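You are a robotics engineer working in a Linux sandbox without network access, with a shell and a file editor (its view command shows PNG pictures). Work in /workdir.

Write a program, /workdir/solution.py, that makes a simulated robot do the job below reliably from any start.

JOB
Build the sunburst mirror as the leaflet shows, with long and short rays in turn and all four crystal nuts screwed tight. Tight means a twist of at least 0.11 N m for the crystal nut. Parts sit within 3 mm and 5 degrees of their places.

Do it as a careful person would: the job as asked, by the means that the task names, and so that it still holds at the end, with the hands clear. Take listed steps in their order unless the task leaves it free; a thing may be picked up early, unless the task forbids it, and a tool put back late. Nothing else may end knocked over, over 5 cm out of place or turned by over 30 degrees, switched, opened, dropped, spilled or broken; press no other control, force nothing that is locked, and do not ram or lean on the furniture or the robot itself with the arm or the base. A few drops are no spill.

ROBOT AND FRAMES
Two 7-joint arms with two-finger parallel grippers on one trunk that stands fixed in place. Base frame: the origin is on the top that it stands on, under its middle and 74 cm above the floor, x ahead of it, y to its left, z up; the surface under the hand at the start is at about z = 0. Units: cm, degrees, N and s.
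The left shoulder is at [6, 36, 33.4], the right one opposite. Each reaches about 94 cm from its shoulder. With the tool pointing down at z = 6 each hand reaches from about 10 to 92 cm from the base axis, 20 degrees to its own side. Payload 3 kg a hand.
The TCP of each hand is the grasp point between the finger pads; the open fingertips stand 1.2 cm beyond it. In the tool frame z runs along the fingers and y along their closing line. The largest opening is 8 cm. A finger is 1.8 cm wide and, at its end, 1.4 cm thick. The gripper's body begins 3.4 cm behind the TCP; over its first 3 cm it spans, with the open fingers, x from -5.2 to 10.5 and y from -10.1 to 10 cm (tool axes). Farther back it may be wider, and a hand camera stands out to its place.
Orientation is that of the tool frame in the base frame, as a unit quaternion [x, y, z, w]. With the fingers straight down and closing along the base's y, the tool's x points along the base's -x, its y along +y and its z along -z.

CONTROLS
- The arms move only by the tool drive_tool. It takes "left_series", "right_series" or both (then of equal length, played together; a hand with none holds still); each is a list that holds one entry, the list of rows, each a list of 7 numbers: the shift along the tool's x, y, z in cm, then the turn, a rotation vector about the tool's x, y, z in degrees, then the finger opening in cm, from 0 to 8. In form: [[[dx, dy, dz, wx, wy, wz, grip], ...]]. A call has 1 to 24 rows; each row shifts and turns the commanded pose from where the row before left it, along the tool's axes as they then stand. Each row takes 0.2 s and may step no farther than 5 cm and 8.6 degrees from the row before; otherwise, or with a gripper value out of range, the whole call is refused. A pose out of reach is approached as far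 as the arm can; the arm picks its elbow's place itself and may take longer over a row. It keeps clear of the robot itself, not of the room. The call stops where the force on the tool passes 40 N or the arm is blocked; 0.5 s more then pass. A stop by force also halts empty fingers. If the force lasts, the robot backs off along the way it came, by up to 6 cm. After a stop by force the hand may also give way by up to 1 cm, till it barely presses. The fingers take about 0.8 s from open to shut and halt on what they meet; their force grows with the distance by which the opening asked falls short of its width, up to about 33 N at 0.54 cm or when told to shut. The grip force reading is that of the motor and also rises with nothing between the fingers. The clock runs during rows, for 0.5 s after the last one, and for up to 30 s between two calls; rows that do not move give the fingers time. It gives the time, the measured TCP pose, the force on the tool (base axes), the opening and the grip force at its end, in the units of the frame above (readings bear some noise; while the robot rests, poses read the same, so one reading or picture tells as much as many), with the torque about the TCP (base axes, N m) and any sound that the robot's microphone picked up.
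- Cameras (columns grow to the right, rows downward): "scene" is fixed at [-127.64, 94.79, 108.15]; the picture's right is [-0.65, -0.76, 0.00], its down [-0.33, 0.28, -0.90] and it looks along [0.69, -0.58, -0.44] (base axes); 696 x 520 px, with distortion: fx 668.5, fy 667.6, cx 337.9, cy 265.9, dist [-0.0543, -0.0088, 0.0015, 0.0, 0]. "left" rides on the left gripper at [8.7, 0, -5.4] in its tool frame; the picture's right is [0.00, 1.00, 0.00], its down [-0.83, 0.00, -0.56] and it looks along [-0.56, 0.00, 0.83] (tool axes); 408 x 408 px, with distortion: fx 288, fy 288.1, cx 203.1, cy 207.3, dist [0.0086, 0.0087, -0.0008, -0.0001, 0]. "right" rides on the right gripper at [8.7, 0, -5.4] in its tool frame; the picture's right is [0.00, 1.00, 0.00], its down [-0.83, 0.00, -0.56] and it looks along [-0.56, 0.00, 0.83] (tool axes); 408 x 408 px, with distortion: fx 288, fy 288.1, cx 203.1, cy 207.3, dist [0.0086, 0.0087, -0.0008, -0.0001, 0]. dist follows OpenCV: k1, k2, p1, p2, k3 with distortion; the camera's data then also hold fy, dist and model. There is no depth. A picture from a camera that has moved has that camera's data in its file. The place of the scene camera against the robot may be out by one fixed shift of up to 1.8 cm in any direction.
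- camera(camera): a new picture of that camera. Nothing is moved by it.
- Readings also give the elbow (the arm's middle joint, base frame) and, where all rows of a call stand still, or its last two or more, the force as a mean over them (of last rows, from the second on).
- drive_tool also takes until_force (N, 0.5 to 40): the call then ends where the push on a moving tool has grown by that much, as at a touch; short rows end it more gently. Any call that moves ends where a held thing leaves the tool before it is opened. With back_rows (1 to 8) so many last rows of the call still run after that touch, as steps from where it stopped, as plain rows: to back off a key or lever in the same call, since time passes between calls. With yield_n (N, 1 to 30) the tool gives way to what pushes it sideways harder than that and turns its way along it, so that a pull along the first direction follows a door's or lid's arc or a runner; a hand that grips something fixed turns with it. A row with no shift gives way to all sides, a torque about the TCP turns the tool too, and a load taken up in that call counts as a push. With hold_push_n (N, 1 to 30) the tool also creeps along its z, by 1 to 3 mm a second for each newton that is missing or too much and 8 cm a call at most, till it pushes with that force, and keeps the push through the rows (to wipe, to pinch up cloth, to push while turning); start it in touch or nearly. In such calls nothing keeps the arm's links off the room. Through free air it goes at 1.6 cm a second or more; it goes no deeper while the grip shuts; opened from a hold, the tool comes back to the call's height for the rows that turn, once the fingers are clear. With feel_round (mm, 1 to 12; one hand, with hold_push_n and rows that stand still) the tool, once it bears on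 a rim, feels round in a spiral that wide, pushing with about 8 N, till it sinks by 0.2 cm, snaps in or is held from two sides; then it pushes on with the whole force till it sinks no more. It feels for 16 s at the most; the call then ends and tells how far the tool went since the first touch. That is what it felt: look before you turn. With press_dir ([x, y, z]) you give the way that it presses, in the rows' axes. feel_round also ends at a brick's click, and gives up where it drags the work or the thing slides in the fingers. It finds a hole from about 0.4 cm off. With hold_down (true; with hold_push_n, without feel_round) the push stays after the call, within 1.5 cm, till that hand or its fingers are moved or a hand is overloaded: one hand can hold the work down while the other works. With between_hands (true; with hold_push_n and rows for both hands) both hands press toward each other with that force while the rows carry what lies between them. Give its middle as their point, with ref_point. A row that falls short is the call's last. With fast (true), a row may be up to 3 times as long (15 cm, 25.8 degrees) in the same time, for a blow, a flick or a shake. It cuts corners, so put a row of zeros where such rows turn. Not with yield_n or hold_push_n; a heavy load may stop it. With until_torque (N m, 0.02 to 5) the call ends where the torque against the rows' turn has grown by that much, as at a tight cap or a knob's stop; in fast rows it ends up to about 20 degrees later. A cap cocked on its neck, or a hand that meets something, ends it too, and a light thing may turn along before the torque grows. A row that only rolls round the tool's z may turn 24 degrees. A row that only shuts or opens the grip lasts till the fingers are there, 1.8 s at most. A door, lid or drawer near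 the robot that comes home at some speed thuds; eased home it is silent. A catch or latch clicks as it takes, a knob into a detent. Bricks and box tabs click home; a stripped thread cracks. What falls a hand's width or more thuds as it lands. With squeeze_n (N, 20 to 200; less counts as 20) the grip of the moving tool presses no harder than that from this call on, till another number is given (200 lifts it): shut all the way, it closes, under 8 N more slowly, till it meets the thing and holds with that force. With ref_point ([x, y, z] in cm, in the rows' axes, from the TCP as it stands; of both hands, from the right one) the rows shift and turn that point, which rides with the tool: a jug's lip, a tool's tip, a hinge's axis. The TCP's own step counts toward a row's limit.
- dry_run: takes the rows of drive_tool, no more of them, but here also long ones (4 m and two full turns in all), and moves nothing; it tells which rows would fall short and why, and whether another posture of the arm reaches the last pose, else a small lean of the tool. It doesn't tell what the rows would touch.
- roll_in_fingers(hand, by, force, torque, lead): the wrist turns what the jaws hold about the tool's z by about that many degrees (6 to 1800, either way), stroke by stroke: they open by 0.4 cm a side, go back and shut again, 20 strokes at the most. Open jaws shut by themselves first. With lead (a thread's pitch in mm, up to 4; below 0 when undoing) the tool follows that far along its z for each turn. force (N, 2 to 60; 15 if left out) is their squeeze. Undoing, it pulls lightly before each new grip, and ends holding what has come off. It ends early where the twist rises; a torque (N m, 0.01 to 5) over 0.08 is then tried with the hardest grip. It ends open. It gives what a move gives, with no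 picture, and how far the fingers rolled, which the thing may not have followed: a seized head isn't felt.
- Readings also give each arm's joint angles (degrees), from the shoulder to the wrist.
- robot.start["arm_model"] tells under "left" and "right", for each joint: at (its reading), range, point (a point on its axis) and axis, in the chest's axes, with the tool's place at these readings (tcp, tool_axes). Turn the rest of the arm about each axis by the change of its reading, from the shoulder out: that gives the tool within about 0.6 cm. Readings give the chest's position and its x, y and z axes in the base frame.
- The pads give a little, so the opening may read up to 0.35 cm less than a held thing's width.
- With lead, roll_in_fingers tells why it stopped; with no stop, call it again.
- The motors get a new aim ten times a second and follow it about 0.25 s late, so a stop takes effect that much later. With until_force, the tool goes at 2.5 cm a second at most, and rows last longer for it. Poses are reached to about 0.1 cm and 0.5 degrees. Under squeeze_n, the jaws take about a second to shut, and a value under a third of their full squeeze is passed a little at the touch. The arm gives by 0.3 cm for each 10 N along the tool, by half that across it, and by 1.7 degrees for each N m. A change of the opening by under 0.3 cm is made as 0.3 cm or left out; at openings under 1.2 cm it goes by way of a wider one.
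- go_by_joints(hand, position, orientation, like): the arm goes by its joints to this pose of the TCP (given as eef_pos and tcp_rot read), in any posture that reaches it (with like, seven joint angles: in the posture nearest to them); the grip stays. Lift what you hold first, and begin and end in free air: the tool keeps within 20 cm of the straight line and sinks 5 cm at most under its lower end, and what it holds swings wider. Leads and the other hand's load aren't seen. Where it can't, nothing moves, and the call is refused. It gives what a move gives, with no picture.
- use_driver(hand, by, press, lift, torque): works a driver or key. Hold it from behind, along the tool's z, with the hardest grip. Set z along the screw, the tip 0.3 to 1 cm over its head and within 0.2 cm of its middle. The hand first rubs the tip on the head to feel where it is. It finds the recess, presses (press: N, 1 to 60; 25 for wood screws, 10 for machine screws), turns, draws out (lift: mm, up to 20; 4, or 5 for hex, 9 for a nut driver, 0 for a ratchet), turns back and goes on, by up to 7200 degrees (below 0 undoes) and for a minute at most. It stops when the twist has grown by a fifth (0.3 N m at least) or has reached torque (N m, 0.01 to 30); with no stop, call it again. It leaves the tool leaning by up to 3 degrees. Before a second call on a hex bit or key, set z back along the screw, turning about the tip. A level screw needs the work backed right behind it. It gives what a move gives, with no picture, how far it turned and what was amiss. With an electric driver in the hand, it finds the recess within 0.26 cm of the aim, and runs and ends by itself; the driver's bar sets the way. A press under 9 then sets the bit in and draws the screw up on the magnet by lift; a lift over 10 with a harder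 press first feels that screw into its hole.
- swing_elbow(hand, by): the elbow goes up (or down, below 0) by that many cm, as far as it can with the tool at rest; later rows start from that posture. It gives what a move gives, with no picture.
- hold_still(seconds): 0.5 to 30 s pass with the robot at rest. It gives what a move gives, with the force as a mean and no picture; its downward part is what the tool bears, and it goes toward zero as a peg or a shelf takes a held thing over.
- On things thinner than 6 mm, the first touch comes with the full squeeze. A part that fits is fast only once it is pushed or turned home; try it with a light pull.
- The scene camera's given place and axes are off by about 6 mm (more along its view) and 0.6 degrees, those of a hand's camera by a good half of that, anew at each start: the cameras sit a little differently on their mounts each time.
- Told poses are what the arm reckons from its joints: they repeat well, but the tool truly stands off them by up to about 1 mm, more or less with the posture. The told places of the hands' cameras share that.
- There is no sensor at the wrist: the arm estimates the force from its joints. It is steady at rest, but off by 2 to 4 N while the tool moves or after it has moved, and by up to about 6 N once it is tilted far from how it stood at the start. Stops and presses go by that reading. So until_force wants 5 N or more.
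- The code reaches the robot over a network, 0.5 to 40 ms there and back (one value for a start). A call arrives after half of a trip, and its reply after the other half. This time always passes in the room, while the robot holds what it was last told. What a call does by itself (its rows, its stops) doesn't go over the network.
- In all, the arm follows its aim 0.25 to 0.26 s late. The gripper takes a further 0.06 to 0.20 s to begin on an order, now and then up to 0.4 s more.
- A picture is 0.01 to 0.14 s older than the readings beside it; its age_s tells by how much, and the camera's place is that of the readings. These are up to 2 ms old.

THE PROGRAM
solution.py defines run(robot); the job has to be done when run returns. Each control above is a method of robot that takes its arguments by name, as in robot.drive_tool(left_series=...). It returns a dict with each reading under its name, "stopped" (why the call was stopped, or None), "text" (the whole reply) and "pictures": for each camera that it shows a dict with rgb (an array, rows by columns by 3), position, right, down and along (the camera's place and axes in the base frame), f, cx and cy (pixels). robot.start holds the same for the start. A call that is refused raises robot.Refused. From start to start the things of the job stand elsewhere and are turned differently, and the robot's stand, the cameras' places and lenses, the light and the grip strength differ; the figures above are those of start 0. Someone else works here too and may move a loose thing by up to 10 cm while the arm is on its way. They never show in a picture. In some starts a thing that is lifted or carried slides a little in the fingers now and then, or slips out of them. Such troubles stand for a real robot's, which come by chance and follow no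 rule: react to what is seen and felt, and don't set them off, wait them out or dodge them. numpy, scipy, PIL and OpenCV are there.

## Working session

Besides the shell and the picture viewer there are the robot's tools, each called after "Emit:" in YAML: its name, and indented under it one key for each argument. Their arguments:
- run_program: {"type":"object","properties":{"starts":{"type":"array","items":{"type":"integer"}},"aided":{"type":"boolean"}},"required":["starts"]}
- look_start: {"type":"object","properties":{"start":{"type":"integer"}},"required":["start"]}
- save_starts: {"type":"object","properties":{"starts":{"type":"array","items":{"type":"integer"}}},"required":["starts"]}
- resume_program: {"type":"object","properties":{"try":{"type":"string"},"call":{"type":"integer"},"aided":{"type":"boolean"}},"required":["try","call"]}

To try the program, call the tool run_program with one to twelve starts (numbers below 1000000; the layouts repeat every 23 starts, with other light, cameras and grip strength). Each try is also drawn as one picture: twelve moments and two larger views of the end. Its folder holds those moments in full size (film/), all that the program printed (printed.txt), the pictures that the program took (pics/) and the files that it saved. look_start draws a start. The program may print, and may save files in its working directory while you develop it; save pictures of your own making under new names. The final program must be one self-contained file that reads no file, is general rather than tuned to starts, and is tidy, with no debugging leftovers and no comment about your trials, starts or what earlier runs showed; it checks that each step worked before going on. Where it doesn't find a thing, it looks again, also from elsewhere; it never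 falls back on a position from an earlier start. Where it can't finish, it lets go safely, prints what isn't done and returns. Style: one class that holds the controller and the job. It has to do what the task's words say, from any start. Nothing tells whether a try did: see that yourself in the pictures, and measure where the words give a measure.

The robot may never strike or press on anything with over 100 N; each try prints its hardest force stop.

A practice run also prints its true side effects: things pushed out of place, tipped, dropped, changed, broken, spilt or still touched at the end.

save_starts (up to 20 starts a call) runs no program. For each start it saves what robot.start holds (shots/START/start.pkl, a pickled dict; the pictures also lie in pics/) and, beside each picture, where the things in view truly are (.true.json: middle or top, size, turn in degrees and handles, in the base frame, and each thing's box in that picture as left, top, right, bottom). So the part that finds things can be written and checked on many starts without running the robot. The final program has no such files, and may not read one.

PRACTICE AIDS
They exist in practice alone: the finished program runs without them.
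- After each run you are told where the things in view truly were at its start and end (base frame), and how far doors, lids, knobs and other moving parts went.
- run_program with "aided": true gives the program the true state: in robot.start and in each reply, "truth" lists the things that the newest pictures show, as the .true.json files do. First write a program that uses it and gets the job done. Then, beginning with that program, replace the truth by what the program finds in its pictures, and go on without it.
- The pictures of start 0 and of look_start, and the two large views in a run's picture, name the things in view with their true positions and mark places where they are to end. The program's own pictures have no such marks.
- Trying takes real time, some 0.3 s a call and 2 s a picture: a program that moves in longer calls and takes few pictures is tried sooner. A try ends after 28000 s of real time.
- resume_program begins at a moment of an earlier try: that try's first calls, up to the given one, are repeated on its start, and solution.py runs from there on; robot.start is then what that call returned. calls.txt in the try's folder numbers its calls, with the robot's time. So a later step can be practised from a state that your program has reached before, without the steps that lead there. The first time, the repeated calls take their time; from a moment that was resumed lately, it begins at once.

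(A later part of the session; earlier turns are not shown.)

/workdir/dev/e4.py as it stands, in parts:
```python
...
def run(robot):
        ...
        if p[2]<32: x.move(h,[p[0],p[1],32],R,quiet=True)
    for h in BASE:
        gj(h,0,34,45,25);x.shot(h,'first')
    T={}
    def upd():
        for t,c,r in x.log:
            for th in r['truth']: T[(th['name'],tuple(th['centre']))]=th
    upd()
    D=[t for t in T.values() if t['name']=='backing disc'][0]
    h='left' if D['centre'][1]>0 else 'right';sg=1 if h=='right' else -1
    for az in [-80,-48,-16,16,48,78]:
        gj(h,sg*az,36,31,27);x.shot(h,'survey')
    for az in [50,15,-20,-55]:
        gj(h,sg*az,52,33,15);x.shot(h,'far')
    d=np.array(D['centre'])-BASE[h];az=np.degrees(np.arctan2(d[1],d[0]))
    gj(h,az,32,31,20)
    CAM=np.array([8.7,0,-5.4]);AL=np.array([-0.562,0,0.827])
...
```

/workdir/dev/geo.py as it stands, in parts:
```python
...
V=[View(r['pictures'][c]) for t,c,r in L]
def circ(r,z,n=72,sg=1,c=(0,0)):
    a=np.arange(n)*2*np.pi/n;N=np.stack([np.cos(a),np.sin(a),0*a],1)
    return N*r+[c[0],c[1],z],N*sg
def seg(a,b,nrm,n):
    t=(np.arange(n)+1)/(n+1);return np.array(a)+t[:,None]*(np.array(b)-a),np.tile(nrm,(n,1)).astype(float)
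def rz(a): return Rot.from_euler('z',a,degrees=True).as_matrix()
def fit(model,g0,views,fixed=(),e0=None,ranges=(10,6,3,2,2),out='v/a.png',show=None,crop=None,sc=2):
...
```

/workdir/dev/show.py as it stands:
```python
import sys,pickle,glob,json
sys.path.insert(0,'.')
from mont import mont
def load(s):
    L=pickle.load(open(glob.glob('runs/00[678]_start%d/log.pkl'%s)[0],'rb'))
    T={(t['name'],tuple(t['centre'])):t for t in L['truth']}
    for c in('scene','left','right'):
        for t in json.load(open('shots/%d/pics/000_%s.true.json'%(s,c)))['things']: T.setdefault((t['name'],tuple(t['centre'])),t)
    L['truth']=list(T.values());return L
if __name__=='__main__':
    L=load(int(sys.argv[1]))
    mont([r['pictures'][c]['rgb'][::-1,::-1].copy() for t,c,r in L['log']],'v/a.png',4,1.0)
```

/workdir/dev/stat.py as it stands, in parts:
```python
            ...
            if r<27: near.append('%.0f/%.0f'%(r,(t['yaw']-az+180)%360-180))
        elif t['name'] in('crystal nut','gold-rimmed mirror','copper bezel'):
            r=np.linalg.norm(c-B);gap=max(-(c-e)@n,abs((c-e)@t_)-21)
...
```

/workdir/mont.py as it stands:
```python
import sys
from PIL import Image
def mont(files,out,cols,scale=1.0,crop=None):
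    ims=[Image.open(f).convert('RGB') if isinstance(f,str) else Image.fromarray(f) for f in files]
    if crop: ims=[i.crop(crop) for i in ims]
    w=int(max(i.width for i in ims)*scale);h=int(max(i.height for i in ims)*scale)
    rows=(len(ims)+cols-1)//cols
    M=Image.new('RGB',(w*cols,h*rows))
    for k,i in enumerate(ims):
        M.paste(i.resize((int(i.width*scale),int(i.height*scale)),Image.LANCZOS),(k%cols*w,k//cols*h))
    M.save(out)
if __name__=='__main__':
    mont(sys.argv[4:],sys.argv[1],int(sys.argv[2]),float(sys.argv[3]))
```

View /workdir/v/a.png

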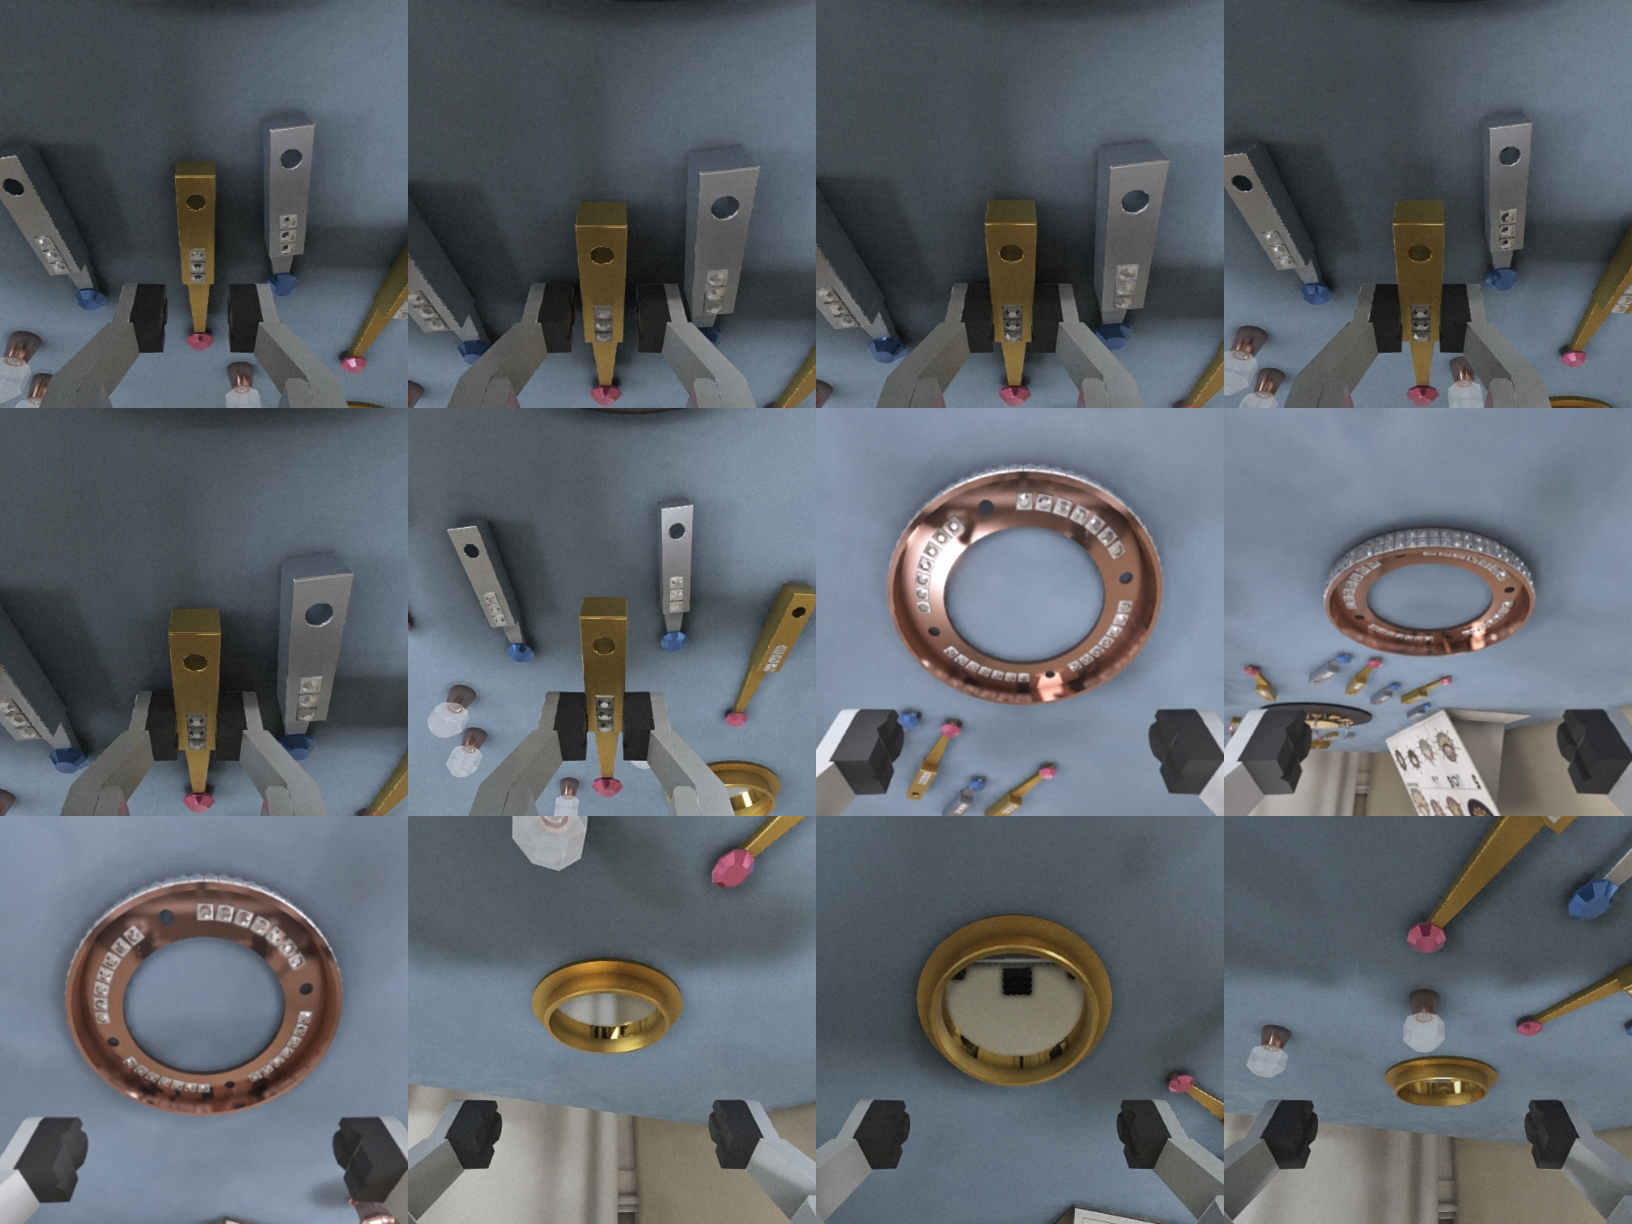

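```bash
cd /workdir && python - <<'E'
import pickle,numpy as np
from scipy.spatial.transform import Rotation as Rot
np.set_printoptions(precision=3,suppress=True)
for s in (0,1,2,9,16,22):
    d=pickle.load(open(f'shots/{s}/start.pkl','rb'))
    for h in('left','right'):
        p=d['pictures'][h];R=Rot.from_quat(d[h+'_tcp_rot']).as_matrix()
        print(s,h,R.T@(np.array(p['position'])-d[h+'_eef_pos']),R.T@p['along'],p['f'],p['cx'],p['cy'],p['rgb'].shape)
    print(d['chest position'],d['chest axes'])
print(d.keys(),p.keys());print(d['arm_model']['right'])
E
cat > dev/geo3.py <<'E'
from geo import *
from show import load
import numpy as np
def disc(g):
    parts=[(*circ(g['rp'],g['zp']),-1),(*circ(g['rh'],g['zh']),0)]
    for k in range(12):
        R=rz(30*k)
        for sg in(1,-1):
            p,n=seg([4.3,sg*g['w'],g['zw']],[6.3,sg*g['w'],g['zw']],[0,-sg,0],5);parts.append((p@R.T,n@R.T,-1))
        R=rz(30*k+15);p,n=seg([g['ro'],-.8,g['zw']],[g['ro'],.8,g['zw']],[1,0,0],4);parts.append((p@R.T,n@R.T,-1))
    return parts
def bez(g):
    return [(*circ(g['ro'],g['zo']),-1),(*circ(g['ri'],g['zi'],72,-1),-1)]+[(*circ(g['rh'],g['zi'],12,-1,g['rs']*rz(15+90*k)[:2,0]),0) for k in range(4)]
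def bez2(g):
    return bez(g)+[(*circ(g['rw'],g['zo'],72,-1),-1)]
g=fit(bez,dict(x=27,y=.4,yaw=-57,ro=7.0,zo=1.6,ri=4.5,zi=.3,rh=.36,rs=5.8),V[:6],fixed=('ro','zo','ri','zi','rh','rs'),ranges=(16,12,10,8,6,4,3),out='v/z.png',show=(1,2))
g=fit(bez,g,V[:6],fixed=('rs',),ranges=(4,3,2,2),out='v/z.png',show=(1,2))
g['rw']=6.7
g=fit(bez2,g,V[:6],fixed=('rs',),ranges=(3,2,2),out='v/z.png',show=(0,1,2,3),sc=2)
E
cd /workdir && PYTHONPATH=dev python dev/geo3.py
```

```text
0 left [ 8.75  0.02 -5.46] [-0.562 -0.001  0.827] 288.0 203.1 207.3 (408, 408, 3)
0 right [ 8.63  0.   -5.43] [-0.562 -0.002  0.827] 288.0 203.1 207.3 (408, 408, 3)
[0.01, -0.02, 33.41] [[1.0, 0.0, 0.0], [0.0, 1.0, 0.0], [0.0, 0.0, 1.0]]
1 left [ 8.76  0.02 -5.44] [-0.562 -0.     0.827] 288.0 203.1 207.3 (408, 408, 3)
1 right [ 8.65  0.01 -5.47] [-0.561  0.     0.828] 288.0 203.1 207.3 (408, 408, 3)
[-0.0, -0.01, 33.41] [[1.0, 0.0, 0.0], [0.0, 1.0, 0.0], [0.0, 0.0, 1.0]]
2 left [ 8.73  0.02 -5.47] [-0.561  0.002  0.828] 288.0 203.1 207.3 (408, 408, 3)
2 right [ 8.67  -0.012 -5.47 ] [-0.561  0.001  0.828] 288.0 203.1 207.3 (408, 408, 3)
[0.01, -0.01, 33.39] [[1.0, 0.0, 0.0], [0.0, 1.0, 0.0], [0.0, 0.0, 1.0]]
9 left [ 8.751  0.007 -5.453] [-0.564 -0.     0.826] 288.0 203.1 207.3 (408, 408, 3)
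9 right [ 8.65  0.   -5.46] [-0.563  0.     0.827] 288.0 203.1 207.3 (408, 408, 3)
[0.0, -0.01, 33.4] [[1.0, 0.0, 0.0], [0.0, 1.0, 0.0], [0.0, 0.0, 1.0]]
16 left [ 8.761  0.022 -5.432] [-0.563  0.003  0.827] 288.0 203.1 207.3 (408, 408, 3)
16 right [ 8.65   0.013 -5.43 ] [-0.562  0.003  0.827] 288.0 203.1 207.3 (408, 408, 3)
[-0.0, 0.01, 33.42] [[1.0, -0.0004, 0.0], [0.0004, 1.0, 0.0], [0.0, 0.0, 1.0]]
22 left [ 8.76  0.03 -5.49] [-0.562 -0.001  0.827] 288.0 203.1 207.3 (408, 408, 3)
22 right [ 8.64 -0.02 -5.46] [-0.562 -0.     0.827] 288.0 203.1 207.3 (408, 408, 3)
[-0.01, 0.0, 33.38] [[1.0, -0.0004, 0.0], [0.0004, 1.0, 0.0], [0.0, 0.0, 1.0]]
dict_keys(['stopped', 'text', 'time', 'left_eef_pos', 'left_tcp_rot', 'left_force', 'left_wrist_torque', 'left_width', 'left_finger_force', 'left_joint angles', 'left_elbow', 'right_eef_pos', 'right_tcp_rot', 'right_force', 'right_wrist_torque', 'right_width', 'right_finger_force', 'right_joint angles', 'right_elbow', 'chest position', 'chest axes', 'head pan, tilt', 'pictures', 'arm_model']) dict_keys(['position', 'right', 'down', 'along', 'f', 'cx', 'cy', 'fy', 'dist', 'model', 'age_s', 'rgb'])
{'at': [-79.21, -21.33, -9.16, 143.45, -3.91, 57.73, -85.64], 'range': [[-164.0, 164.0], [-99.0, 99.0], [-164.0, 164.0], [6.0, 174.0], [-164.0, 164.0], [-33.0, 179.0], [-209.0, 119.0]], 'point': [[6.0, -36.0, 0.0], [6.0, -36.0, 0.0], [3.85, -24.71, 29.44], [3.98, -32.41, 32.4], [6.21, -69.2, 18.83], [6.21, -69.2, 18.83], [6.88, -77.97, 8.13]], 'axis': [[0.0, 0.0, 1.0], [0.9823, 0.1872, 0.0], [-0.0681, 0.3573, 0.9315], [0.9976, 0.0392, 0.0579], [0.0641, -0.8427, -0.5345], [0.9971, 0.0757, 0.0002], [0.0001, 0.0007, -1.0]], 'slides': [False, False, False, False, False, False, False], 'tcp': [6.88, -77.96, -1.87], 'tool_axes': [[-1.0, 0.0003,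 -0.0001], [0.0003, 1.0, 0.0007], [0.0001, 0.0007, -1.0]]}Traceback (most recent call last):
  File "/workdir/dev/geo3.py", line 1, in <module>
    from geo import *
  File "/workdir/dev/geo.py", line 2, in <module>
    from vis0 import *
  File "/workdir/dev/vis0.py", line 1, in <module>
    import numpy as np, cv2, pickle
ModuleNotFoundError: No module named 'cv2'
```

View /workdir/v/z.png

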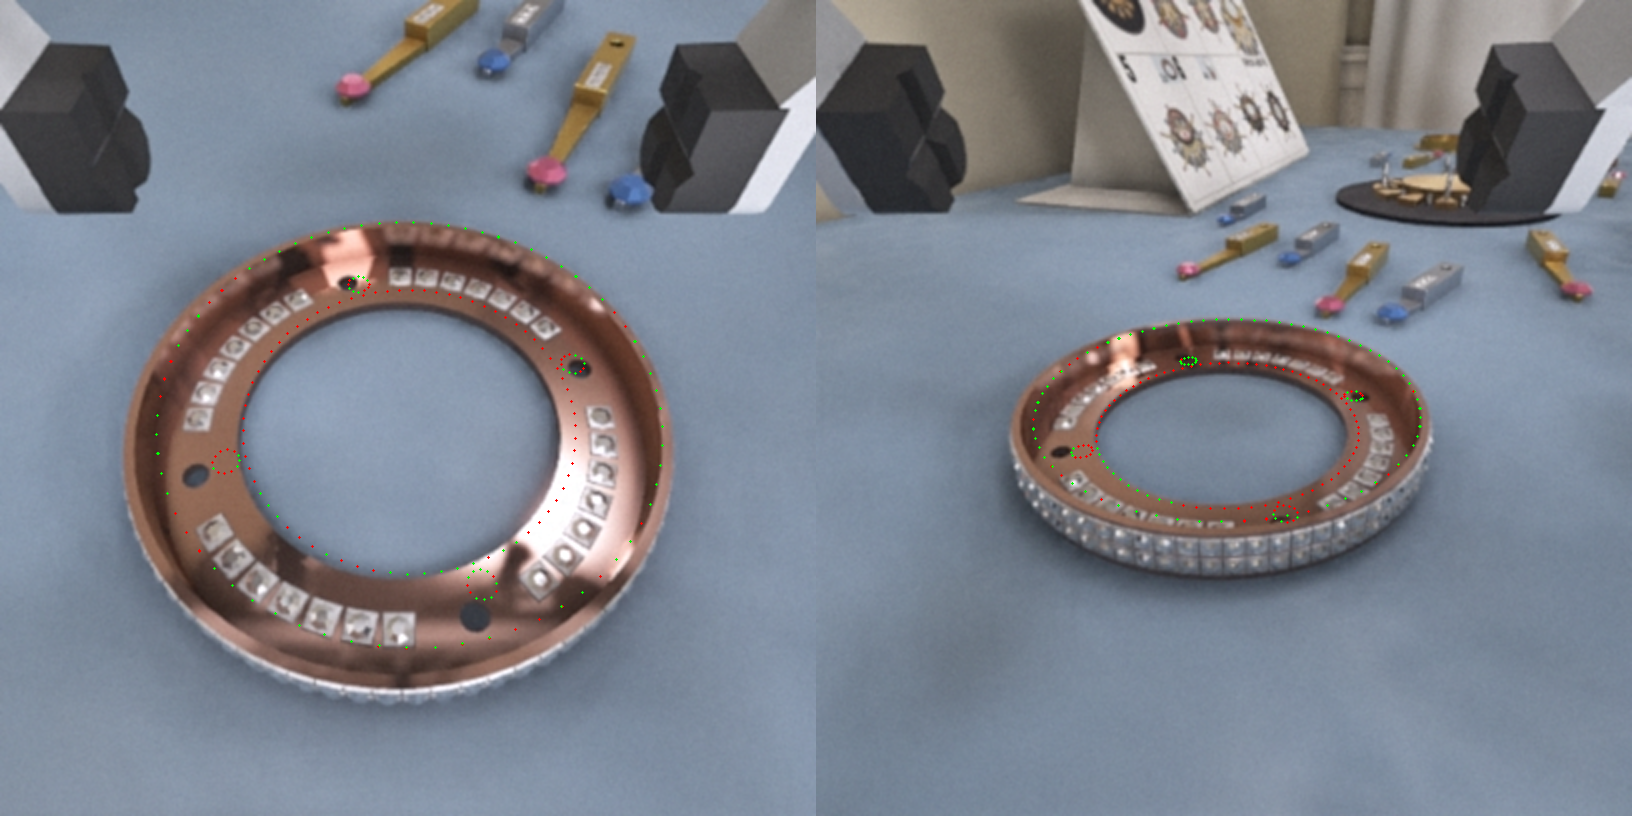

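```bash
mkdir -p /workdir/src && cd /workdir && cat > src/a_geometry.py <<'E'
"""Build the sunburst mirror with one arm and its hand camera.

The arm nearest to the backing disc does the work. It calibrates its camera on
the disc, surveys the table, slides the disc to a spot where the whole sunburst
is within reach, and then follows the leaflet: long rays, short rays, mirror,
bezel, nuts. Every part is looked at before it is taken, in the hand, and after
it has been put in.

Lengths are in cm and angles in degrees. Poses are 4 x 4 matrices. The "hand
frame" has its origin at the TCP, z up the fingers, y along their closing line
and x pointing away from the camera.
"""
import itertools
from types import SimpleNamespace

import cv2
import numpy as np
from scipy import ndimage
from scipy.spatial.transform import Rotation

# ------------------------------------------------------------------ geometry

HAND_TO_TOOL = np.diag([-1.0, 1.0, -1.0, 1.0])


def pose(x=0.0, y=0.0, z=0.0, yaw=0.0, pitch=0.0, roll=0.0):
    matrix = np.eye(4)
    matrix[:3, :3] = Rotation.from_euler("ZYX", [yaw, pitch, roll], degrees=True).as_matrix()
    matrix[:3, 3] = x, y, z
    return matrix


def nudge(step):
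    """Pose from a shift and a rotation vector."""
    matrix = np.eye(4)
    matrix[:3, :3] = cv2.Rodrigues(np.radians(np.asarray(step[3:6], float)))[0]
    matrix[:3, 3] = step[:3]
    return matrix


def offset(start, end):
    """Shift and rotation vector that lead from one pose to another, in the first one's axes."""
    matrix = np.linalg.solve(start, end)
    return np.r_[matrix[:3, 3], Rotation.from_matrix(matrix[:3, :3]).as_rotvec(degrees=True)]


def raised(matrix, height):
    return pose(z=height) @ matrix


def levelled(matrix, z=0.0):
    return pose(*matrix[:2, 3], z, yaw_of(matrix))


def carry(matrix, points):
    return np.asarray(points) @ matrix[:3, :3].T + matrix[:3, 3]


def yaw_of(matrix):
    return np.degrees(np.arctan2(matrix[1, 0], matrix[0, 0]))


def tilt_of(matrix):
    return np.degrees(np.arccos(np.clip(matrix[2, 2], -1, 1)))


def distance(one, other):
    """Horizontal distance between two poses."""
    return np.linalg.norm(one[:2, 3] - other[:2, 3])


def wrap(angle, period=360.0):
    return (angle + period / 2) % period - period / 2


def ring(radius, z, count=24, x=0.0, y=0.0, phase=0.0):
    angles = np.radians(phase + np.arange(count) * 360 / count)
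    return np.stack([x + radius * np.cos(angles), y + radius * np.sin(angles), np.full(count, z)], 1)


def box(xs, ys, zs):
    return np.array(list(itertools.product(xs, ys, zs)), float)


def prism(profile, count=24, x=0.0, y=0.0, phase=0.0):
    """Corners of a turned body, given as (radius, z) pairs."""
    return np.vstack([ring(radius, z, count, x, y, phase) for radius, z in profile])

E
cat > src/b_kit.py <<'E'

# ----------------------------------------------------- the parts of the kit

PLATE_RADIUS, PLATE_TOP = 10.2, 0.5
HUB_RADIUS, HUB_TOP = 4.05, 1.78
SLOT_HALF_WIDTH, WEDGE_RADIUS, WEDGE_TOP = 0.776, 6.58, 1.2
PIN_CIRCLE = 5.25
STUD_CIRCLE, STUD_RADIUS, STUD_TOP = 5.8, 0.25, 3.4
STUD_ANGLES = (15, 105, 195, 285)
RAY_START, RAY_END, RAY_HALF_WIDTH, RAY_TOP, RAY_HOLE = -1.06, 4.39, 0.675, 1.15, 0.34
GEM_AT = {"long ray": 9.9, "short ray": 6.9}
GEM_COLOUR = {"long ray": "pink", "short ray": "blue"}
FLANGE_RADIUS, FLANGE_TOP, RIM_INNER, RIM_OUTER, RIM_TOP = 5.35, 0.25, 4.0, 4.35, 1.6
BEZEL_INNER, BEZEL_FLOOR, BEZEL_HOLE, WALL_INNER, WALL_OUTER, WALL_TOP = 4.5, 0.3, 0.36, 6.8, 7.1, 1.6
NUT_CONE = ((0.875, 0.0), (0.65, 1.2))
NUT_CRYSTAL = ((0.65, 1.2), (1.125, 1.7), (1.125, 2.5), (0.62, 3.1))
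KIT = {"long ray": 6, "short ray": 6, "mirror": 1, "bezel": 1, "nut": 4}
LEAFLET_WIDTH, LEAFLET_SLOPE = 42.0, 1.9


def stud_at(angle):
    return pose(yaw=angle) @ pose(x=STUD_CIRCLE)


def solids(kind):
    """Convex bodies, as corner lists, that together hold a part."""
    if kind in GEM_AT:
        gem = GEM_AT[kind]
        return [box((RAY_START, RAY_END), (-RAY_HALF_WIDTH, RAY_HALF_WIDTH), (0, RAY_TOP)),
                np.vstack([box([RAY_END], (-0.6, 0.6), (0, 0.6)), box([gem], (-0.3, 0.3), (0, 0.4))]),
                prism(((0.78, 0.4), (0.78, 0.8), (0.4, 1.1)), 8, x=gem)]
    if kind == "mirror":
        return [prism(((FLANGE_RADIUS, 0), (FLANGE_RADIUS, FLANGE_TOP), (RIM_OUTER, RIM_TOP)))]
    if kind == "bezel":
        return [prism(((WALL_OUTER + 0.1, 0), (WALL_OUTER + 0.1, WALL_TOP)), 36)]
    if kind == "nut":
        return [prism(NUT_CONE, 16), prism(NUT_CRYSTAL, 8)]
    return [prism(((PLATE_RADIUS, 0), (PLATE_RADIUS, PLATE_TOP)), 36),
            prism(((WEDGE_RADIUS + 0.1, 0), (WEDGE_RADIUS + 0.1, HUB_TOP)))] + [
        carry(stud_at(angle), prism(((STUD_RADIUS, 0), (STUD_RADIUS, STUD_TOP)), 8)) for angle in STUD_ANGLES]


# An edge is an array of rows (point, tangent). The functions below give the
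# edges of a part that show well from the point "eye", all in the part's frame.

def line_edge(start, end, count):
    start, end = np.array(start, float), np.array(end, float)
    points = start + (np.arange(count)[:, None] + 0.5) / count * (end - start)
    return np.hstack([points, np.tile(end - start, (count, 1))])


def round_edge(radius, z, count, x=0.0, y=0.0):
    """A circle that runs anticlockwise; a negative radius makes it run clockwise."""
    points = ring(abs(radius), z, count, x, y)
    return np.hstack([points, np.cross([0, 0, np.sign(radius)], points - [x, y, z])])


def brink(edge, eye):
    """That share of a level edge whose side face, to its right, is turned away from the eye."""
    return edge[(np.cross(edge[:, 3:], [0, 0, 1]) * (eye - edge[:, :3])).sum(1) < 0]


def front(edge, eye):
    return edge[(np.cross(edge[:, 3:], [0, 0, 1]) * (eye - edge[:, :3])).sum(1) > 0]


def outline(corners, eye, spacing=0.25):
    """Silhouette of a convex body."""
    axes = np.linalg.svd((corners.mean(0) - eye)[None])[2]
    seen = (corners - eye) @ axes.T
    hull = corners[cv2.convexHull(np.float32(seen[:, 1:] / seen[:, :1]), returnPoints=False)[:, 0]]
    return np.vstack([line_edge(start, end, max(1, round(np.linalg.norm(end - start) / spacing)))
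                      for start, end in zip(hull, np.roll(hull, -1, 0))])


def disc_edges(eye):
    edges = [brink(round_edge(PLATE_RADIUS, PLATE_TOP, 120), eye), round_edge(HUB_RADIUS, HUB_TOP, 96)]
    wedge = np.vstack([line_edge([4.4, SLOT_HALF_WIDTH, WEDGE_TOP], [6.4, SLOT_HALF_WIDTH, WEDGE_TOP], 5),
                       line_edge([6.4, -SLOT_HALF_WIDTH, WEDGE_TOP], [4.4, -SLOT_HALF_WIDTH, WEDGE_TOP], 5)])
    back = line_edge([WEDGE_RADIUS, -0.75, WEDGE_TOP], [WEDGE_RADIUS, 0.75, WEDGE_TOP], 4)
    for slot in range(12):
        for edge, angle in ((wedge, 30 * slot), (back, 30 * slot + 15)):
            turn = pose(yaw=angle)
            edges.append(brink(np.hstack([carry(turn, edge[:, :3]), carry(turn, edge[:, 3:])]), eye))
    return np.vstack(edges)


def ray_edges(kind, eye):
    half, top = RAY_HALF_WIDTH, RAY_TOP
    return np.vstack([line_edge([RAY_START, -half, top], [RAY_END, -half, top], 18),
                      line_edge([RAY_END, half, top], [RAY_START, half, top], 18),
                      line_edge([RAY_START, half - 0.1, top], [RAY_START, 0.1 - half, top], 6),
                      round_edge(-RAY_HOLE, top, 16),
                      round_edge(0.75, 0.7, 16, x=GEM_AT[kind])[3:14] * [-1, 1, 1, -1, 1, 1]
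                      + [2 * GEM_AT[kind], 0, 0, 0, 0, 0]])


def mirror_edges(eye):
    flange = brink(round_edge(FLANGE_RADIUS, FLANGE_TOP, 72), eye)
    hidden = np.linalg.norm((flange[:, :3] + (eye - flange[:, :3]) * (RIM_TOP - FLANGE_TOP)
                             / (eye[2] - FLANGE_TOP))[:, :2], axis=1) < RIM_OUTER + 0.15
    return np.vstack([flange[~hidden], front(round_edge(FLANGE_RADIUS, 0.0, 72), eye),
                      brink(round_edge(RIM_OUTER, RIM_TOP, 72), eye),
                      brink(round_edge(-RIM_INNER, RIM_TOP, 72), eye)])


def bezel_edges(eye):
    floor = np.vstack([brink(round_edge(-BEZEL_INNER, BEZEL_FLOOR, 90), eye),
                       front(round_edge(-BEZEL_INNER, 0.0, 90), eye)]
                      + [round_edge(-BEZEL_HOLE, BEZEL_FLOOR, 14, *stud_at(angle)[:2, 3]) for angle in STUD_ANGLES])
    rise = (WALL_TOP - floor[:, 2:3]) / (eye[2] - floor[:, 2:3])
    hidden = np.linalg.norm((floor[:, :3] + (eye - floor[:, :3]) * rise)[:, :2], axis=1) > WALL_INNER - 0.05
    return np.vstack([floor[~hidden], brink(round_edge(WALL_OUTER, WALL_TOP, 120), eye),
                      brink(round_edge(-WALL_INNER, WALL_TOP, 120), eye)])


def nut_edges(eye):
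    cone, crystal = (outline(corners, eye, 0.2) for corners in solids("nut"))
    rise = (1.7 - cone[:, 2:3]) / (eye[2] - cone[:, 2:3])
    hidden = np.linalg.norm((cone[:, :3] + (eye - cone[:, :3]) * rise)[:, :2], axis=1) < 1.2
    return np.vstack([cone[~hidden], crystal[crystal[:, 2] > 1.6]])


def edges_of(kind, eye):
    if kind in GEM_AT:
        return ray_edges(kind, eye)
    return {"disc": disc_edges, "mirror": mirror_edges, "bezel": bezel_edges, "nut": nut_edges}[kind](eye)

E
cat > src/c_vision.py <<'E'

# -------------------------------------------------------------------- vision

def make_view(picture, hand, opening):
    """A picture with its camera's data, its colour features and a mask of what the fingers leave clear."""
    left, _, right = np.linalg.svd(np.array([picture["right"], picture["down"], picture["along"]], float).T)
    told = pose(*picture["position"])
    told[:3, :3] = left @ right
    rgb = np.asarray(picture["rgb"], np.float32)
    red, green, blue = np.log(cv2.GaussianBlur(rgb, (0, 0), 1.0) + 4).transpose(2, 0, 1)
    sharp = cv2.GaussianBlur(rgb, (0, 0), 0.7)
    grey = sharp.mean(2, keepdims=True)
    view = SimpleNamespace(told=told, camera=told, hand=hand, opening=opening, size=rgb.shape[:2],
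                           focal=np.array([picture["f"], picture.get("fy", picture["f"])]),
                           centre=np.array([picture["cx"], picture["cy"]]),
                           distortion=picture.get("dist", (0, 0, 0, 0, 0)),
                           image=grey + 2 * (sharp - grey),
                           tones=np.dstack([blue - red, green - (red + blue) / 2, green]))
    set_mount(view, np.eye(4))
    return view


def set_mount(view, error):
    view.camera = view.told @ error
    view.clear = ~covered(view, [carry(view.hand, corners) for corners in finger_solids(view.opening)], 4)


def finger_solids(opening):
    half = opening / 2
    tip = box((-1.0, 1.0), (half - 0.1, half + 1.45), (-1.25, 1.0))
    shank = np.vstack([box((-1.0, 1.0), (half + 0.6, half + 1.7), [0.6]),
                       box((-1.3, 1.3), (half + 0.6, half + 3.3), [3.6])])
    return [corners * [1, side, 1] for corners in (tip, shank) for side in (1, -1)]


def project(view, points):
    seen = (np.asarray(points) - view.camera[:3, 3]) @ view.camera[:3, :3]
    depth = np.maximum(seen[..., 2], 1e-3)
    x, y = np.clip(seen[..., 0] / depth, -3, 3), np.clip(seen[..., 1] / depth, -3, 3)
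    k1, k2, p1, p2, k3 = view.distortion
    square = np.minimum(x * x + y * y, 1.5)
    gain = 1 + square * (k1 + square * (k2 + square * k3))
    return np.stack([x * gain + 2 * p1 * x * y + p2 * (square + 2 * x * x),
                     y * gain + p1 * (square + 2 * y * y) + 2 * p2 * x * y], -1) * view.focal + view.centre


def sample(image, pixels, outside=0.0):
    """Interpolated values of an image at an array of pixel positions."""
    flat = np.float32(pixels).reshape(-1, 2)
    padded = np.vstack([flat, np.zeros((1000 - len(flat) % 1000, 2), np.float32)]).reshape(-1, 1000, 2)
    values = cv2.remap(np.float32(image), padded, None, cv2.INTER_LINEAR, borderValue=(outside,) * 4)
    return values.reshape(-1, *image.shape[2:])[:len(flat)].reshape(np.shape(pixels)[:-1] + image.shape[2:])


def covered(view, bodies, margin=0):
    """Mask of the pixels on which convex bodies lie."""
    mask = np.zeros(view.size, np.uint8)
    for corners in bodies:
        cv2.fillConvexPoly(mask, cv2.convexHull(np.int32(project(view, corners).round())), 1)
    return cv2.dilate(mask, cv2.getStructuringElement(cv2.MORPH_ELLIPSE, (2 * margin + 1,) * 2)) > 0


def placed_solids(parts):
    return [carry(part.pose, corners) for part in parts for corners in solids(part.kind)]


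def table_tone(views):
    """The commonest colour in pictures that look down on the table."""
    tones = np.vstack([view.tones[::3, ::3][view.clear[::3, ::3]] for view in views])
    tones = tones[tones[:, 0] > np.percentile(tones[:, 0], 95) - 0.1]
    return np.median(tones, 0)


def ramp(values, zero, one):
    return np.clip((values - zero) / (one - zero), 0, 1)


def classify(view, tone):
    """Give a view maps, from 0 to 1, of the colours that matter, as they differ from the table's."""
    blueness, greenness, light = (view.tones - np.float32(tone)).transpose(2, 0, 1)
    blue = ramp(blueness, 0.1, 0.22)
    solid = np.maximum.reduce([ramp(blueness, -0.075, -0.135), blue, ramp(abs(greenness), 0.05, 0.1)])
    pink = ramp(greenness, -0.17, -0.27)
    warm = ramp(blueness, -0.3, -0.45) * (1 - pink)
    grey = solid * (1 - warm) * (1 - pink) * (1 - blue)
    view.maps = dict(table=1 - solid, solid=solid, blue=blue, pink=pink, warm=warm, grey=grey,
                     dark=grey * ramp(light, -0.1, -0.35))


def colour_at(view, colour, points, hidden=None):
    """Values of a colour map at points in space; NaN where they can't be seen."""
    visible = view.clear if hidden is None else view.clear & ~hidden
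    return sample(np.where(visible, view.maps[colour], np.nan), project(view, points), np.nan)


def share(values, axis=-1):
    """Mean of the values that were seen; 0 where fewer than half were."""
    seen = np.isfinite(values)
    return np.where(seen.mean(axis) >= 0.5, np.nansum(values, axis) / np.maximum(seen.sum(axis), 1), 0)


def ground_grid(view, z, cell, reach=36.0):
    """Points of a level grid around the spot that the camera looks at."""
    eye, along = view.camera[:3, 3], view.camera[:3, 2]
    middle = eye + along * (z - eye[2]) / along[2]
    steps = np.arange(-1, 1, cell / min(reach, 1.1 * eye[2] + 4)) * min(reach, 1.1 * eye[2] + 4)
    return np.stack(np.broadcast_arrays(middle[0] + steps[:, None], middle[1] + steps[None], z), -1)


def ring_share(values, inner, outer, cell):
    """For each cell of a grid, the mean over a ring around it, where half of the ring was seen."""
    steps = np.arange(-int(outer / cell) - 1, int(outer / cell) + 2) * cell
    radius = np.hypot(steps[:, None], steps[None])
    kernel = np.float32((radius >= inner) & (radius <= outer))
    kernel /= kernel.sum()
    seen = cv2.filter2D(np.float32(np.isfinite(values)), -1, kernel, borderType=cv2.BORDER_CONSTANT)
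    total = cv2.filter2D(np.nan_to_num(values), -1, kernel, borderType=cv2.BORDER_CONSTANT)
    return np.where(seen > 0.5, total / np.maximum(seen, 0.5), 0)


def peaks(score, least, apart):
    """Indices of the local maxima of a grid, best first."""
    score, found = score.copy(), []
    while score.max() > least and len(found) < 30:
        row, column = np.unravel_index(score.argmax(), score.shape)
        found.append((row, column))
        score[max(0, row - apart):row + apart + 1, max(0, column - apart):column + apart + 1] = -np.inf
    return found


# Round parts are told by the colours of rings around their middle: (colour,
# inner radius, outer radius, least share). Each list begins with the height.
RING_PATTERNS = {
    "disc": (0.5, ("dark", 7.8, 9.8, 0.45), ("table", 10.8, 12.0, 0.35), ("solid", 0, 9.8, 0.75),
             ("warm", 2.5, 6.2, 0.25)),
    "mirror": (0.7, ("warm", 4.0, 5.1, 0.7), ("table", 5.9, 6.8, 0.55), ("solid", 0, 3.3, 0.55)),
    "bezel": (0.8, ("warm", 5.0, 6.9, 0.3), ("solid", 5.0, 6.9, 0.8), ("table", 0, 3.7, 0.7),
              ("table", 7.9, 8.8, 0.5)),
    "nut": (2.1, ("solid", 0, 0.85, 0.7), ("grey", 0, 0.85, 0.3), ("table", 1.45, 2.0, 0.55)),
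}


def find_round(view, kind, hidden=None):
    """Rough poses of round parts of one kind."""
    z, *pattern = RING_PATTERNS[kind]
    cell = 0.125 if kind == "nut" else 0.2
    grid = ground_grid(view, z, cell)
    score, good = 0, True
    for colour, inner, outer, least in pattern:
        part = ring_share(colour_at(view, colour, grid, hidden), inner, outer, cell)
        score, good = score + part, good & (part > least)
    return [pose(*grid[index][:2]) for index in peaks(score * good, 0.1, int(pattern[0][2] * 2 / cell))]


def find_rays(view, kind):
    """Rough poses of rays: a gem of the right colour, with a bar of the right length leading from it."""
    cell, gem = 0.125, GEM_AT[kind]
    grid = ground_grid(view, 0.7, cell)
    colour = colour_at(view, GEM_COLOUR[kind], grid)
    score = ring_share(colour, 0, 0.75, cell) - ring_share(colour, 1.2, 1.7, cell)
    along = np.linspace(RAY_START + 0.3, gem - 1.2, 24)
    bar = box(along, (-0.15, 0.15), [0.7]) - [gem, 0, 0]
    flanks = np.vstack([box(along, (-1.5, 1.5), [0.6]), box([RAY_START - 1.0], np.linspace(-0.5, 0.5, 12), [0.6])])
    yaws = np.arange(0, 360, 1.5)
    turns = Rotation.from_euler("z", yaws[:, None], degrees=True).as_matrix().transpose(0, 2, 1)
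    found = []
    for index in peaks(score, 0.35, 10):
        middle = grid[index] * [1, 1, 0]
        inside = colour_at(view, "warm" if kind == "long ray" else "grey", middle + bar @ turns)
        filled = share(colour_at(view, "solid", middle + bar @ turns))
        beside = share(colour_at(view, "solid", middle + (flanks - [gem, 0, 0]) @ turns))
        fit = ndimage.uniform_filter1d(filled + 0.5 * share(inside) - 0.5 * beside, 5, mode="wrap")
        best = fit.argmax()
        if filled[best] > 0.6 and share(inside)[best] > 0.35 and beside[best] < 0.45:
            found.append(pose(*middle[:2], 0, yaws[best]) @ pose(x=-gem))
    return found


def edge_profiles(view, edges, place, steps, hidden):
    """Strength of the picture's edges across a model's edges: (usable, pixels, normals, strengths)."""
    points = carry(place, edges[:, :3])
    pixels = project(view, points)
    tangents = project(view, points + 0.01 * edges[:, 3:] @ place[:3, :3].T) - pixels
    normals = tangents[:, ::-1] * [1, -1] / np.maximum(np.linalg.norm(tangents, axis=1, keepdims=True), 1e-9)
    visible = view.clear if hidden is None else view.clear & ~hidden
    usable = (sample(visible, pixels) > 0.99) & (abs(pixels - np.array(view.size)[::-1] / 2).max(1) < view.size[0] / 2 - 6)
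    line = pixels[:, None] + normals[:, None] * steps[:, None]
    change = sample(view.image, line + 0.7 * normals[:, None]) - sample(view.image, line - 0.7 * normals[:, None])
    return usable, pixels, normals, np.linalg.norm(change, axis=-1)


def eye_in(view, place):
    return np.linalg.solve(place, view.camera[:, 3])[:3]


def best_match(view, kind, places, hidden=None):
    """Of several poses of a part, the one whose edges show best."""
    scores = []
    for place in places:
        usable, _, _, strength = edge_profiles(view, edges_of(kind, eye_in(view, place)), place,
                                               np.array([-1.0, 0.0, 1.0]), hidden)
        scores.append(np.minimum(strength.max(1), 30)[usable].sum() / (usable.sum() + 5))
    return places[int(np.argmax(scores))]


def fit_edges(views, kind, start, spread, reaches=(6, 4, 2.5, 2), hiding=(), mount=None):
    """Fit a part's edges to pictures.

    spread says how far the pose may be off along and about the part's own axes. hiding lists bodies that
    may stand in front of it. If the camera's mount error is given, that is fitted as well. The result holds
    the pose, the mount error, the count of edge points in view and the share of them that were found.
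    """
    spread = np.r_[spread, [0.5] * 3 + [0.7] * 3] if mount is not None else np.array(spread, float)
    change = np.zeros(len(spread))
    hidden = [covered(view, hiding, 2) for view in views]

    def settle(values):
        if mount is not None:
            for view in views:
                view.camera = view.told @ mount @ nudge(values[6:])
        return start @ nudge(values)

    def misses(values):
        place = settle(values)
        return np.concatenate([((project(view, carry(place, points)) - targets) * normals).sum(1)
                               for view, (points, targets, normals) in zip(views, matches)])

    for reach in reaches:
        place, matches, count = settle(change), [], 0
        steps = np.arange(-reach - 0.5, reach + 0.75, 0.5)
        for view, mask in zip(views, hidden):
            edges = edges_of(kind, eye_in(view, place))
            usable, pixels, normals, strength = edge_profiles(view, edges, place, steps, mask)
            before, here, after = strength[:, :-2], strength[:, 1:-1], strength[:, 2:]
            merit = np.where((here >= before) & (here > after) & (here > 5),
                             np.sqrt(here) * (1 - 0.5 * (steps[1:-1] / (reach + 0.5)) ** 2), 0)
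            index = np.arange(len(edges)), merit.argmax(1)
            shift = steps[index[1] + 1] + 0.25 * (before - after)[index] / np.minimum(
                (before - 2 * here + after)[index], -1e-6)
            count += usable.sum()
            usable &= merit[index] > 0
            matches.append((edges[usable, :3], (pixels + normals * shift[:, None])[usable], normals[usable]))
        for _ in range(4):
            miss = misses(change)
            slopes = np.stack([(misses(change + step) - miss) * 1e3 for step in np.eye(len(change)) * 1e-3], 1)
            scale = max(0.5, reach / 4)
            weight = 1 / (1 + (miss / scale) ** 2) / (3 * scale) ** 2
            change -= np.linalg.solve(slopes.T @ (slopes * weight[:, None]) + np.diag(spread ** -2.0),
                                      slopes.T @ (miss * weight) + change * spread ** -2.0)
    found = (abs(misses(change)) < 1.2).sum()
    return SimpleNamespace(pose=settle(change), count=count, quality=found / max(count, 10),
                           mount=None if mount is None else mount @ nudge(change[6:]))

E
cat > dev/off.py <<'E'
"""offline helpers"""
import sys,pickle,glob,time
sys.path.insert(0,'dev');sys.path.insert(0,'.')
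from show import load
from mont import mont
for f in sorted(glob.glob('src/[a-y]_*.py')): exec(compile(open(f).read(),f,'exec'),globals())
np.set_printoptions(precision=2,suppress=True,linewidth=160)
def hand_of(reply,h):
    T=pose(*reply[h+'_eef_pos']);T[:3,:3]=Rotation.from_quat(reply[h+'_tcp_rot']).as_matrix();return T@HAND_TO_TOOL
def survey_views(s):
    L=load(s);d=pickle.load(open(f'shots/{s}/start.pkl','rb'));out=[]
    for t,c,r in L['log']:
        v0=make_view(d['pictures'][c],np.eye(4),8);M=np.linalg.solve(v0.told,hand_of(d,c))
        v=make_view(r['pictures'][c],np.eye(4),8);v.hand=v.told@M;set_mount(v,np.eye(4));v.tag=t;v.cam=c;v.rgb=r['pictures'][c]['rgb'];out.append(v)
    return L,out
NAMES={'long gold ray':'long ray','short silver ray':'short ray','gold-rimmed mirror':'mirror','copper bezel':'bezel','crystal nut':'nut','backing disc':'disc'}
def true_parts(T):
    out=[]
    for t in T:
        if t['name'] in NAMES:
            k=NAMES[t['name']];P=pose(*t['centre'][:2],0,t['yaw'])
            if k in GEM_AT: P=P@pose(x=-(GEM_AT[k]+.78+RAY_START)/2)
            out.append(SimpleNamespace(kind=k,pose=P))
    return out
def draw(v,items,sc=2,mask=True):
    im=cv2.resize(v.rgb,None,fx=sc,fy=sc,interpolation=cv2.INTER_CUBIC)
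    if mask:
        for c in cv2.findContours(np.uint8(~v.clear),cv2.RETR_LIST,cv2.CHAIN_APPROX_NONE)[0]: cv2.polylines(im,[c*sc],True,(255,255,0),1)
    for k,P in items:
        for u in project(v,carry(P,edges_of(k,eye_in(v,P))[:,:3])): cv2.circle(im,tuple(np.round((u+.5)*sc-.5).astype(int).tolist()),1 if sc>1 else 0,(0,255,0),-1)
    return im
E
cat > dev/t1.py <<'E'
exec(open('dev/off.py').read())
for s in map(int,sys.argv[1:]):
    L,V=survey_views(s);TP=true_parts(L['truth']);t0=time.time()
    D=[p for p in TP if p.kind=='disc'][0];msg=''
    for v in V[:2]:
        classify(v,table_tone([v]));f=find_round(v,'disc');msg+=' %s:%s'%(v.cam[0],[round(distance(p,D.pose),1) for p in f])
    W=[v for v in V if v.cam==L['hand']];tone=table_tone([v for v in W if v.tag=='survey']);msg+=' tone %s'%(table_tone(W[:1])-tone)
    for v in W: classify(v,tone)
    cal=[v for v in W if v.tag=='cal']
    P=find_round(cal[0],'disc')[0];P=best_match(cal[0],'disc',[P@pose(yaw=a) for a in range(0,30,2)])
    f=fit_edges(cal[:1],'disc',P,[1,1,.5,.5,.5,5],(6,4,3))
    f=fit_edges(cal,'disc',levelled(f.pose),[1,1,.01,.01,.01,5],(16,12,8,6,4,3,2,2),mount=np.eye(4))
    for v in W: set_mount(v,f.mount)
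    print(s,msg,'cal q%.2f'%f.quality,offset(np.eye(4),f.mount),'err',offset(D.pose,f.pose)[:2],round(wrap(yaw_of(f.pose)-yaw_of(D.pose),30),1),'t%.1f'%(time.time()-t0))
    pickle.dump((f.mount,f.pose),open('v/cal%d.pkl'%s,'wb'))
E
python dev/t1.py $(seq 0 22)
```

```text
0  l:[] r:[np.float64(0.3)] tone [ 0.   -0.    0.06] cal q1.00 [ 0.26  0.09 -0.49 -0.02 -0.01 -0.04] err [0.06 0.05] -0.4 t0.6
1  l:[] r:[np.float64(0.2)] tone [-0.   -0.   -0.12] cal q0.99 [-0.06 -0.03  0.17 -0.18 -0.13  0.11] err [ 0.06 -0.01] -0.3 t0.5
2  l:[] r:[np.float64(1.1)] tone [ 0.   -0.    0.02] cal q1.00 [-0.07  0.28  0.44 -0.57  0.08 -0.13] err [-0.03 -0.12] 0.1 t0.5
3  l:[] r:[np.float64(0.3)] tone [-0.   -0.    0.06] cal q0.99 [-0.13 -0.16  0.18  0.04  0.01 -0.45] err [0.05 0.07] 0.4 t0.5
4  l:[] r:[np.float64(0.2)] tone [ 0.   -0.    0.04] cal q0.82 [-0.26  0.41 -0.04  0.14  0.21  0.8 ] err [ 0.24 -0.07] -0.4 t0.5
5  l:[] r:[np.float64(0.7)] tone [ 0.   -0.    0.06] cal q0.98 [ 0.13  0.29  0.22 -0.21  0.15 -0.06] err [-0.01 -0.06] 0.0 t0.5
6  l:[] r:[np.float64(0.6)] tone [ 0.   -0.    0.15] cal q0.97 [-0.07  0.2   0.08 -0.15  0.09 -0.  ] err [ 0.02 -0.01] -0.1 t0.5
7  l:[] r:[np.float64(0.3)] tone [ 0.   -0.   -0.08] cal q0.99 [ 0.19  0.02 -0.63  0.19 -0.13 -0.03] err [-0.05  0.02] -0.0 t0.5
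8  l:[] r:[np.float64(0.0)] tone [ 0.01 -0.    0.02] cal q1.00 [ 0.33 -0.02 -0.15  0.12 -0.36  0.22] err [0.   0.03] -0.4 t0.5
9  l:[] r:[np.float64(0.7)] tone [ 0.   -0.    0.12] cal q0.99 [-0.2   0.21  0.77 -0.05  0.07 -0.17] err [0.06 0.05] 0.3 t0.5
10  l:[] r:[np.float64(0.3)] tone [ 0.   -0.    0.02] cal q0.99 [ 0.26 -0.   -0.06 -0.23  0.03  0.07] err [0.05 0.02] -0.3 t0.5
11  l:[] r:[np.float64(0.7)] tone [ 0.   -0.   -0.04] cal q0.99 [-0.06 -0.64  0.03 -0.19 -0.17  0.2 ] err [-0.02  0.01] 0.2 t0.5
12  l:[] r:[np.float64(0.5)] tone [-0.   -0.    0.09] cal q0.99 [-0.03 -0.38 -0.01  0.1   0.44 -0.4 ] err [-0.02  0.  ] -0.5 t0.5
13  l:[] r:[np.float64(0.3)] tone [ 0.   -0.    0.06] cal q1.00 [-0.05  0.02 -0.6   0.2   0.08 -0.29] err [0.02 0.05] 0.3 t0.5
14  l:[] r:[np.float64(0.1)] tone [ 0. -0.  0.] cal q1.00 [ 0.35 -0.07 -0.04 -0.09  0.02 -0.09] err [-0.03  0.01] -0.3 t0.5
15  l:[] r:[np.float64(0.7)] tone [ 0.01 -0.    0.01] cal q0.95 [ 0.06  0.31 -0.14 -0.46 -0.44 -0.13] err [-0.06  0.04] 0.2 t0.5
16  l:[np.float64(0.1)] r:[] tone [-0.   -0.    0.03] cal q1.00 [-0.   -0.07 -0.42 -0.1  -0.03  0.09] err [-0.02  0.01] -0.1 t0.5
17  l:[np.float64(0.2)] r:[] tone [-0.   -0.    0.06] cal q0.99 [-0.09 -0.06  0.33  0.12  0.08  0.01] err [0.1  0.06] 0.6 t0.5
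18  l:[] r:[np.float64(0.1)] tone [ 0.   -0.   -0.07] cal q0.99 [-0.26 -0.09  0.39 -0.02  0.28  0.02] err [-0.01  0.04] -0.2 t0.5
19  l:[] r:[np.float64(0.8)] tone [ 0.   -0.    0.04] cal q0.99 [-0.34  0.01  0.4  -0.26 -0.17  0.55] err [0.   0.02] -0.6 t0.5
20  l:[np.float64(0.4)] r:[] tone [ 0.    0.   -0.07] cal q1.00 [-0.06 -0.04  0.43 -0.01  0.45 -0.26] err [0.02 0.05] 1.0 t0.5
21  l:[np.float64(0.9)] r:[] tone [-0.   -0.    0.04] cal q0.99 [-0.37  0.33 -0.34 -0.4  -0.03  0.  ] err [ 0.   -0.04] -0.5 t0.5
22  l:[] r:[np.float64(0.5)] tone [ 0.   -0.    0.11] cal q0.99 [-0.33  0.19  0.18 -0.2   0.09 -0.44] err [0.03 0.  ] 0.4 t0.5
```

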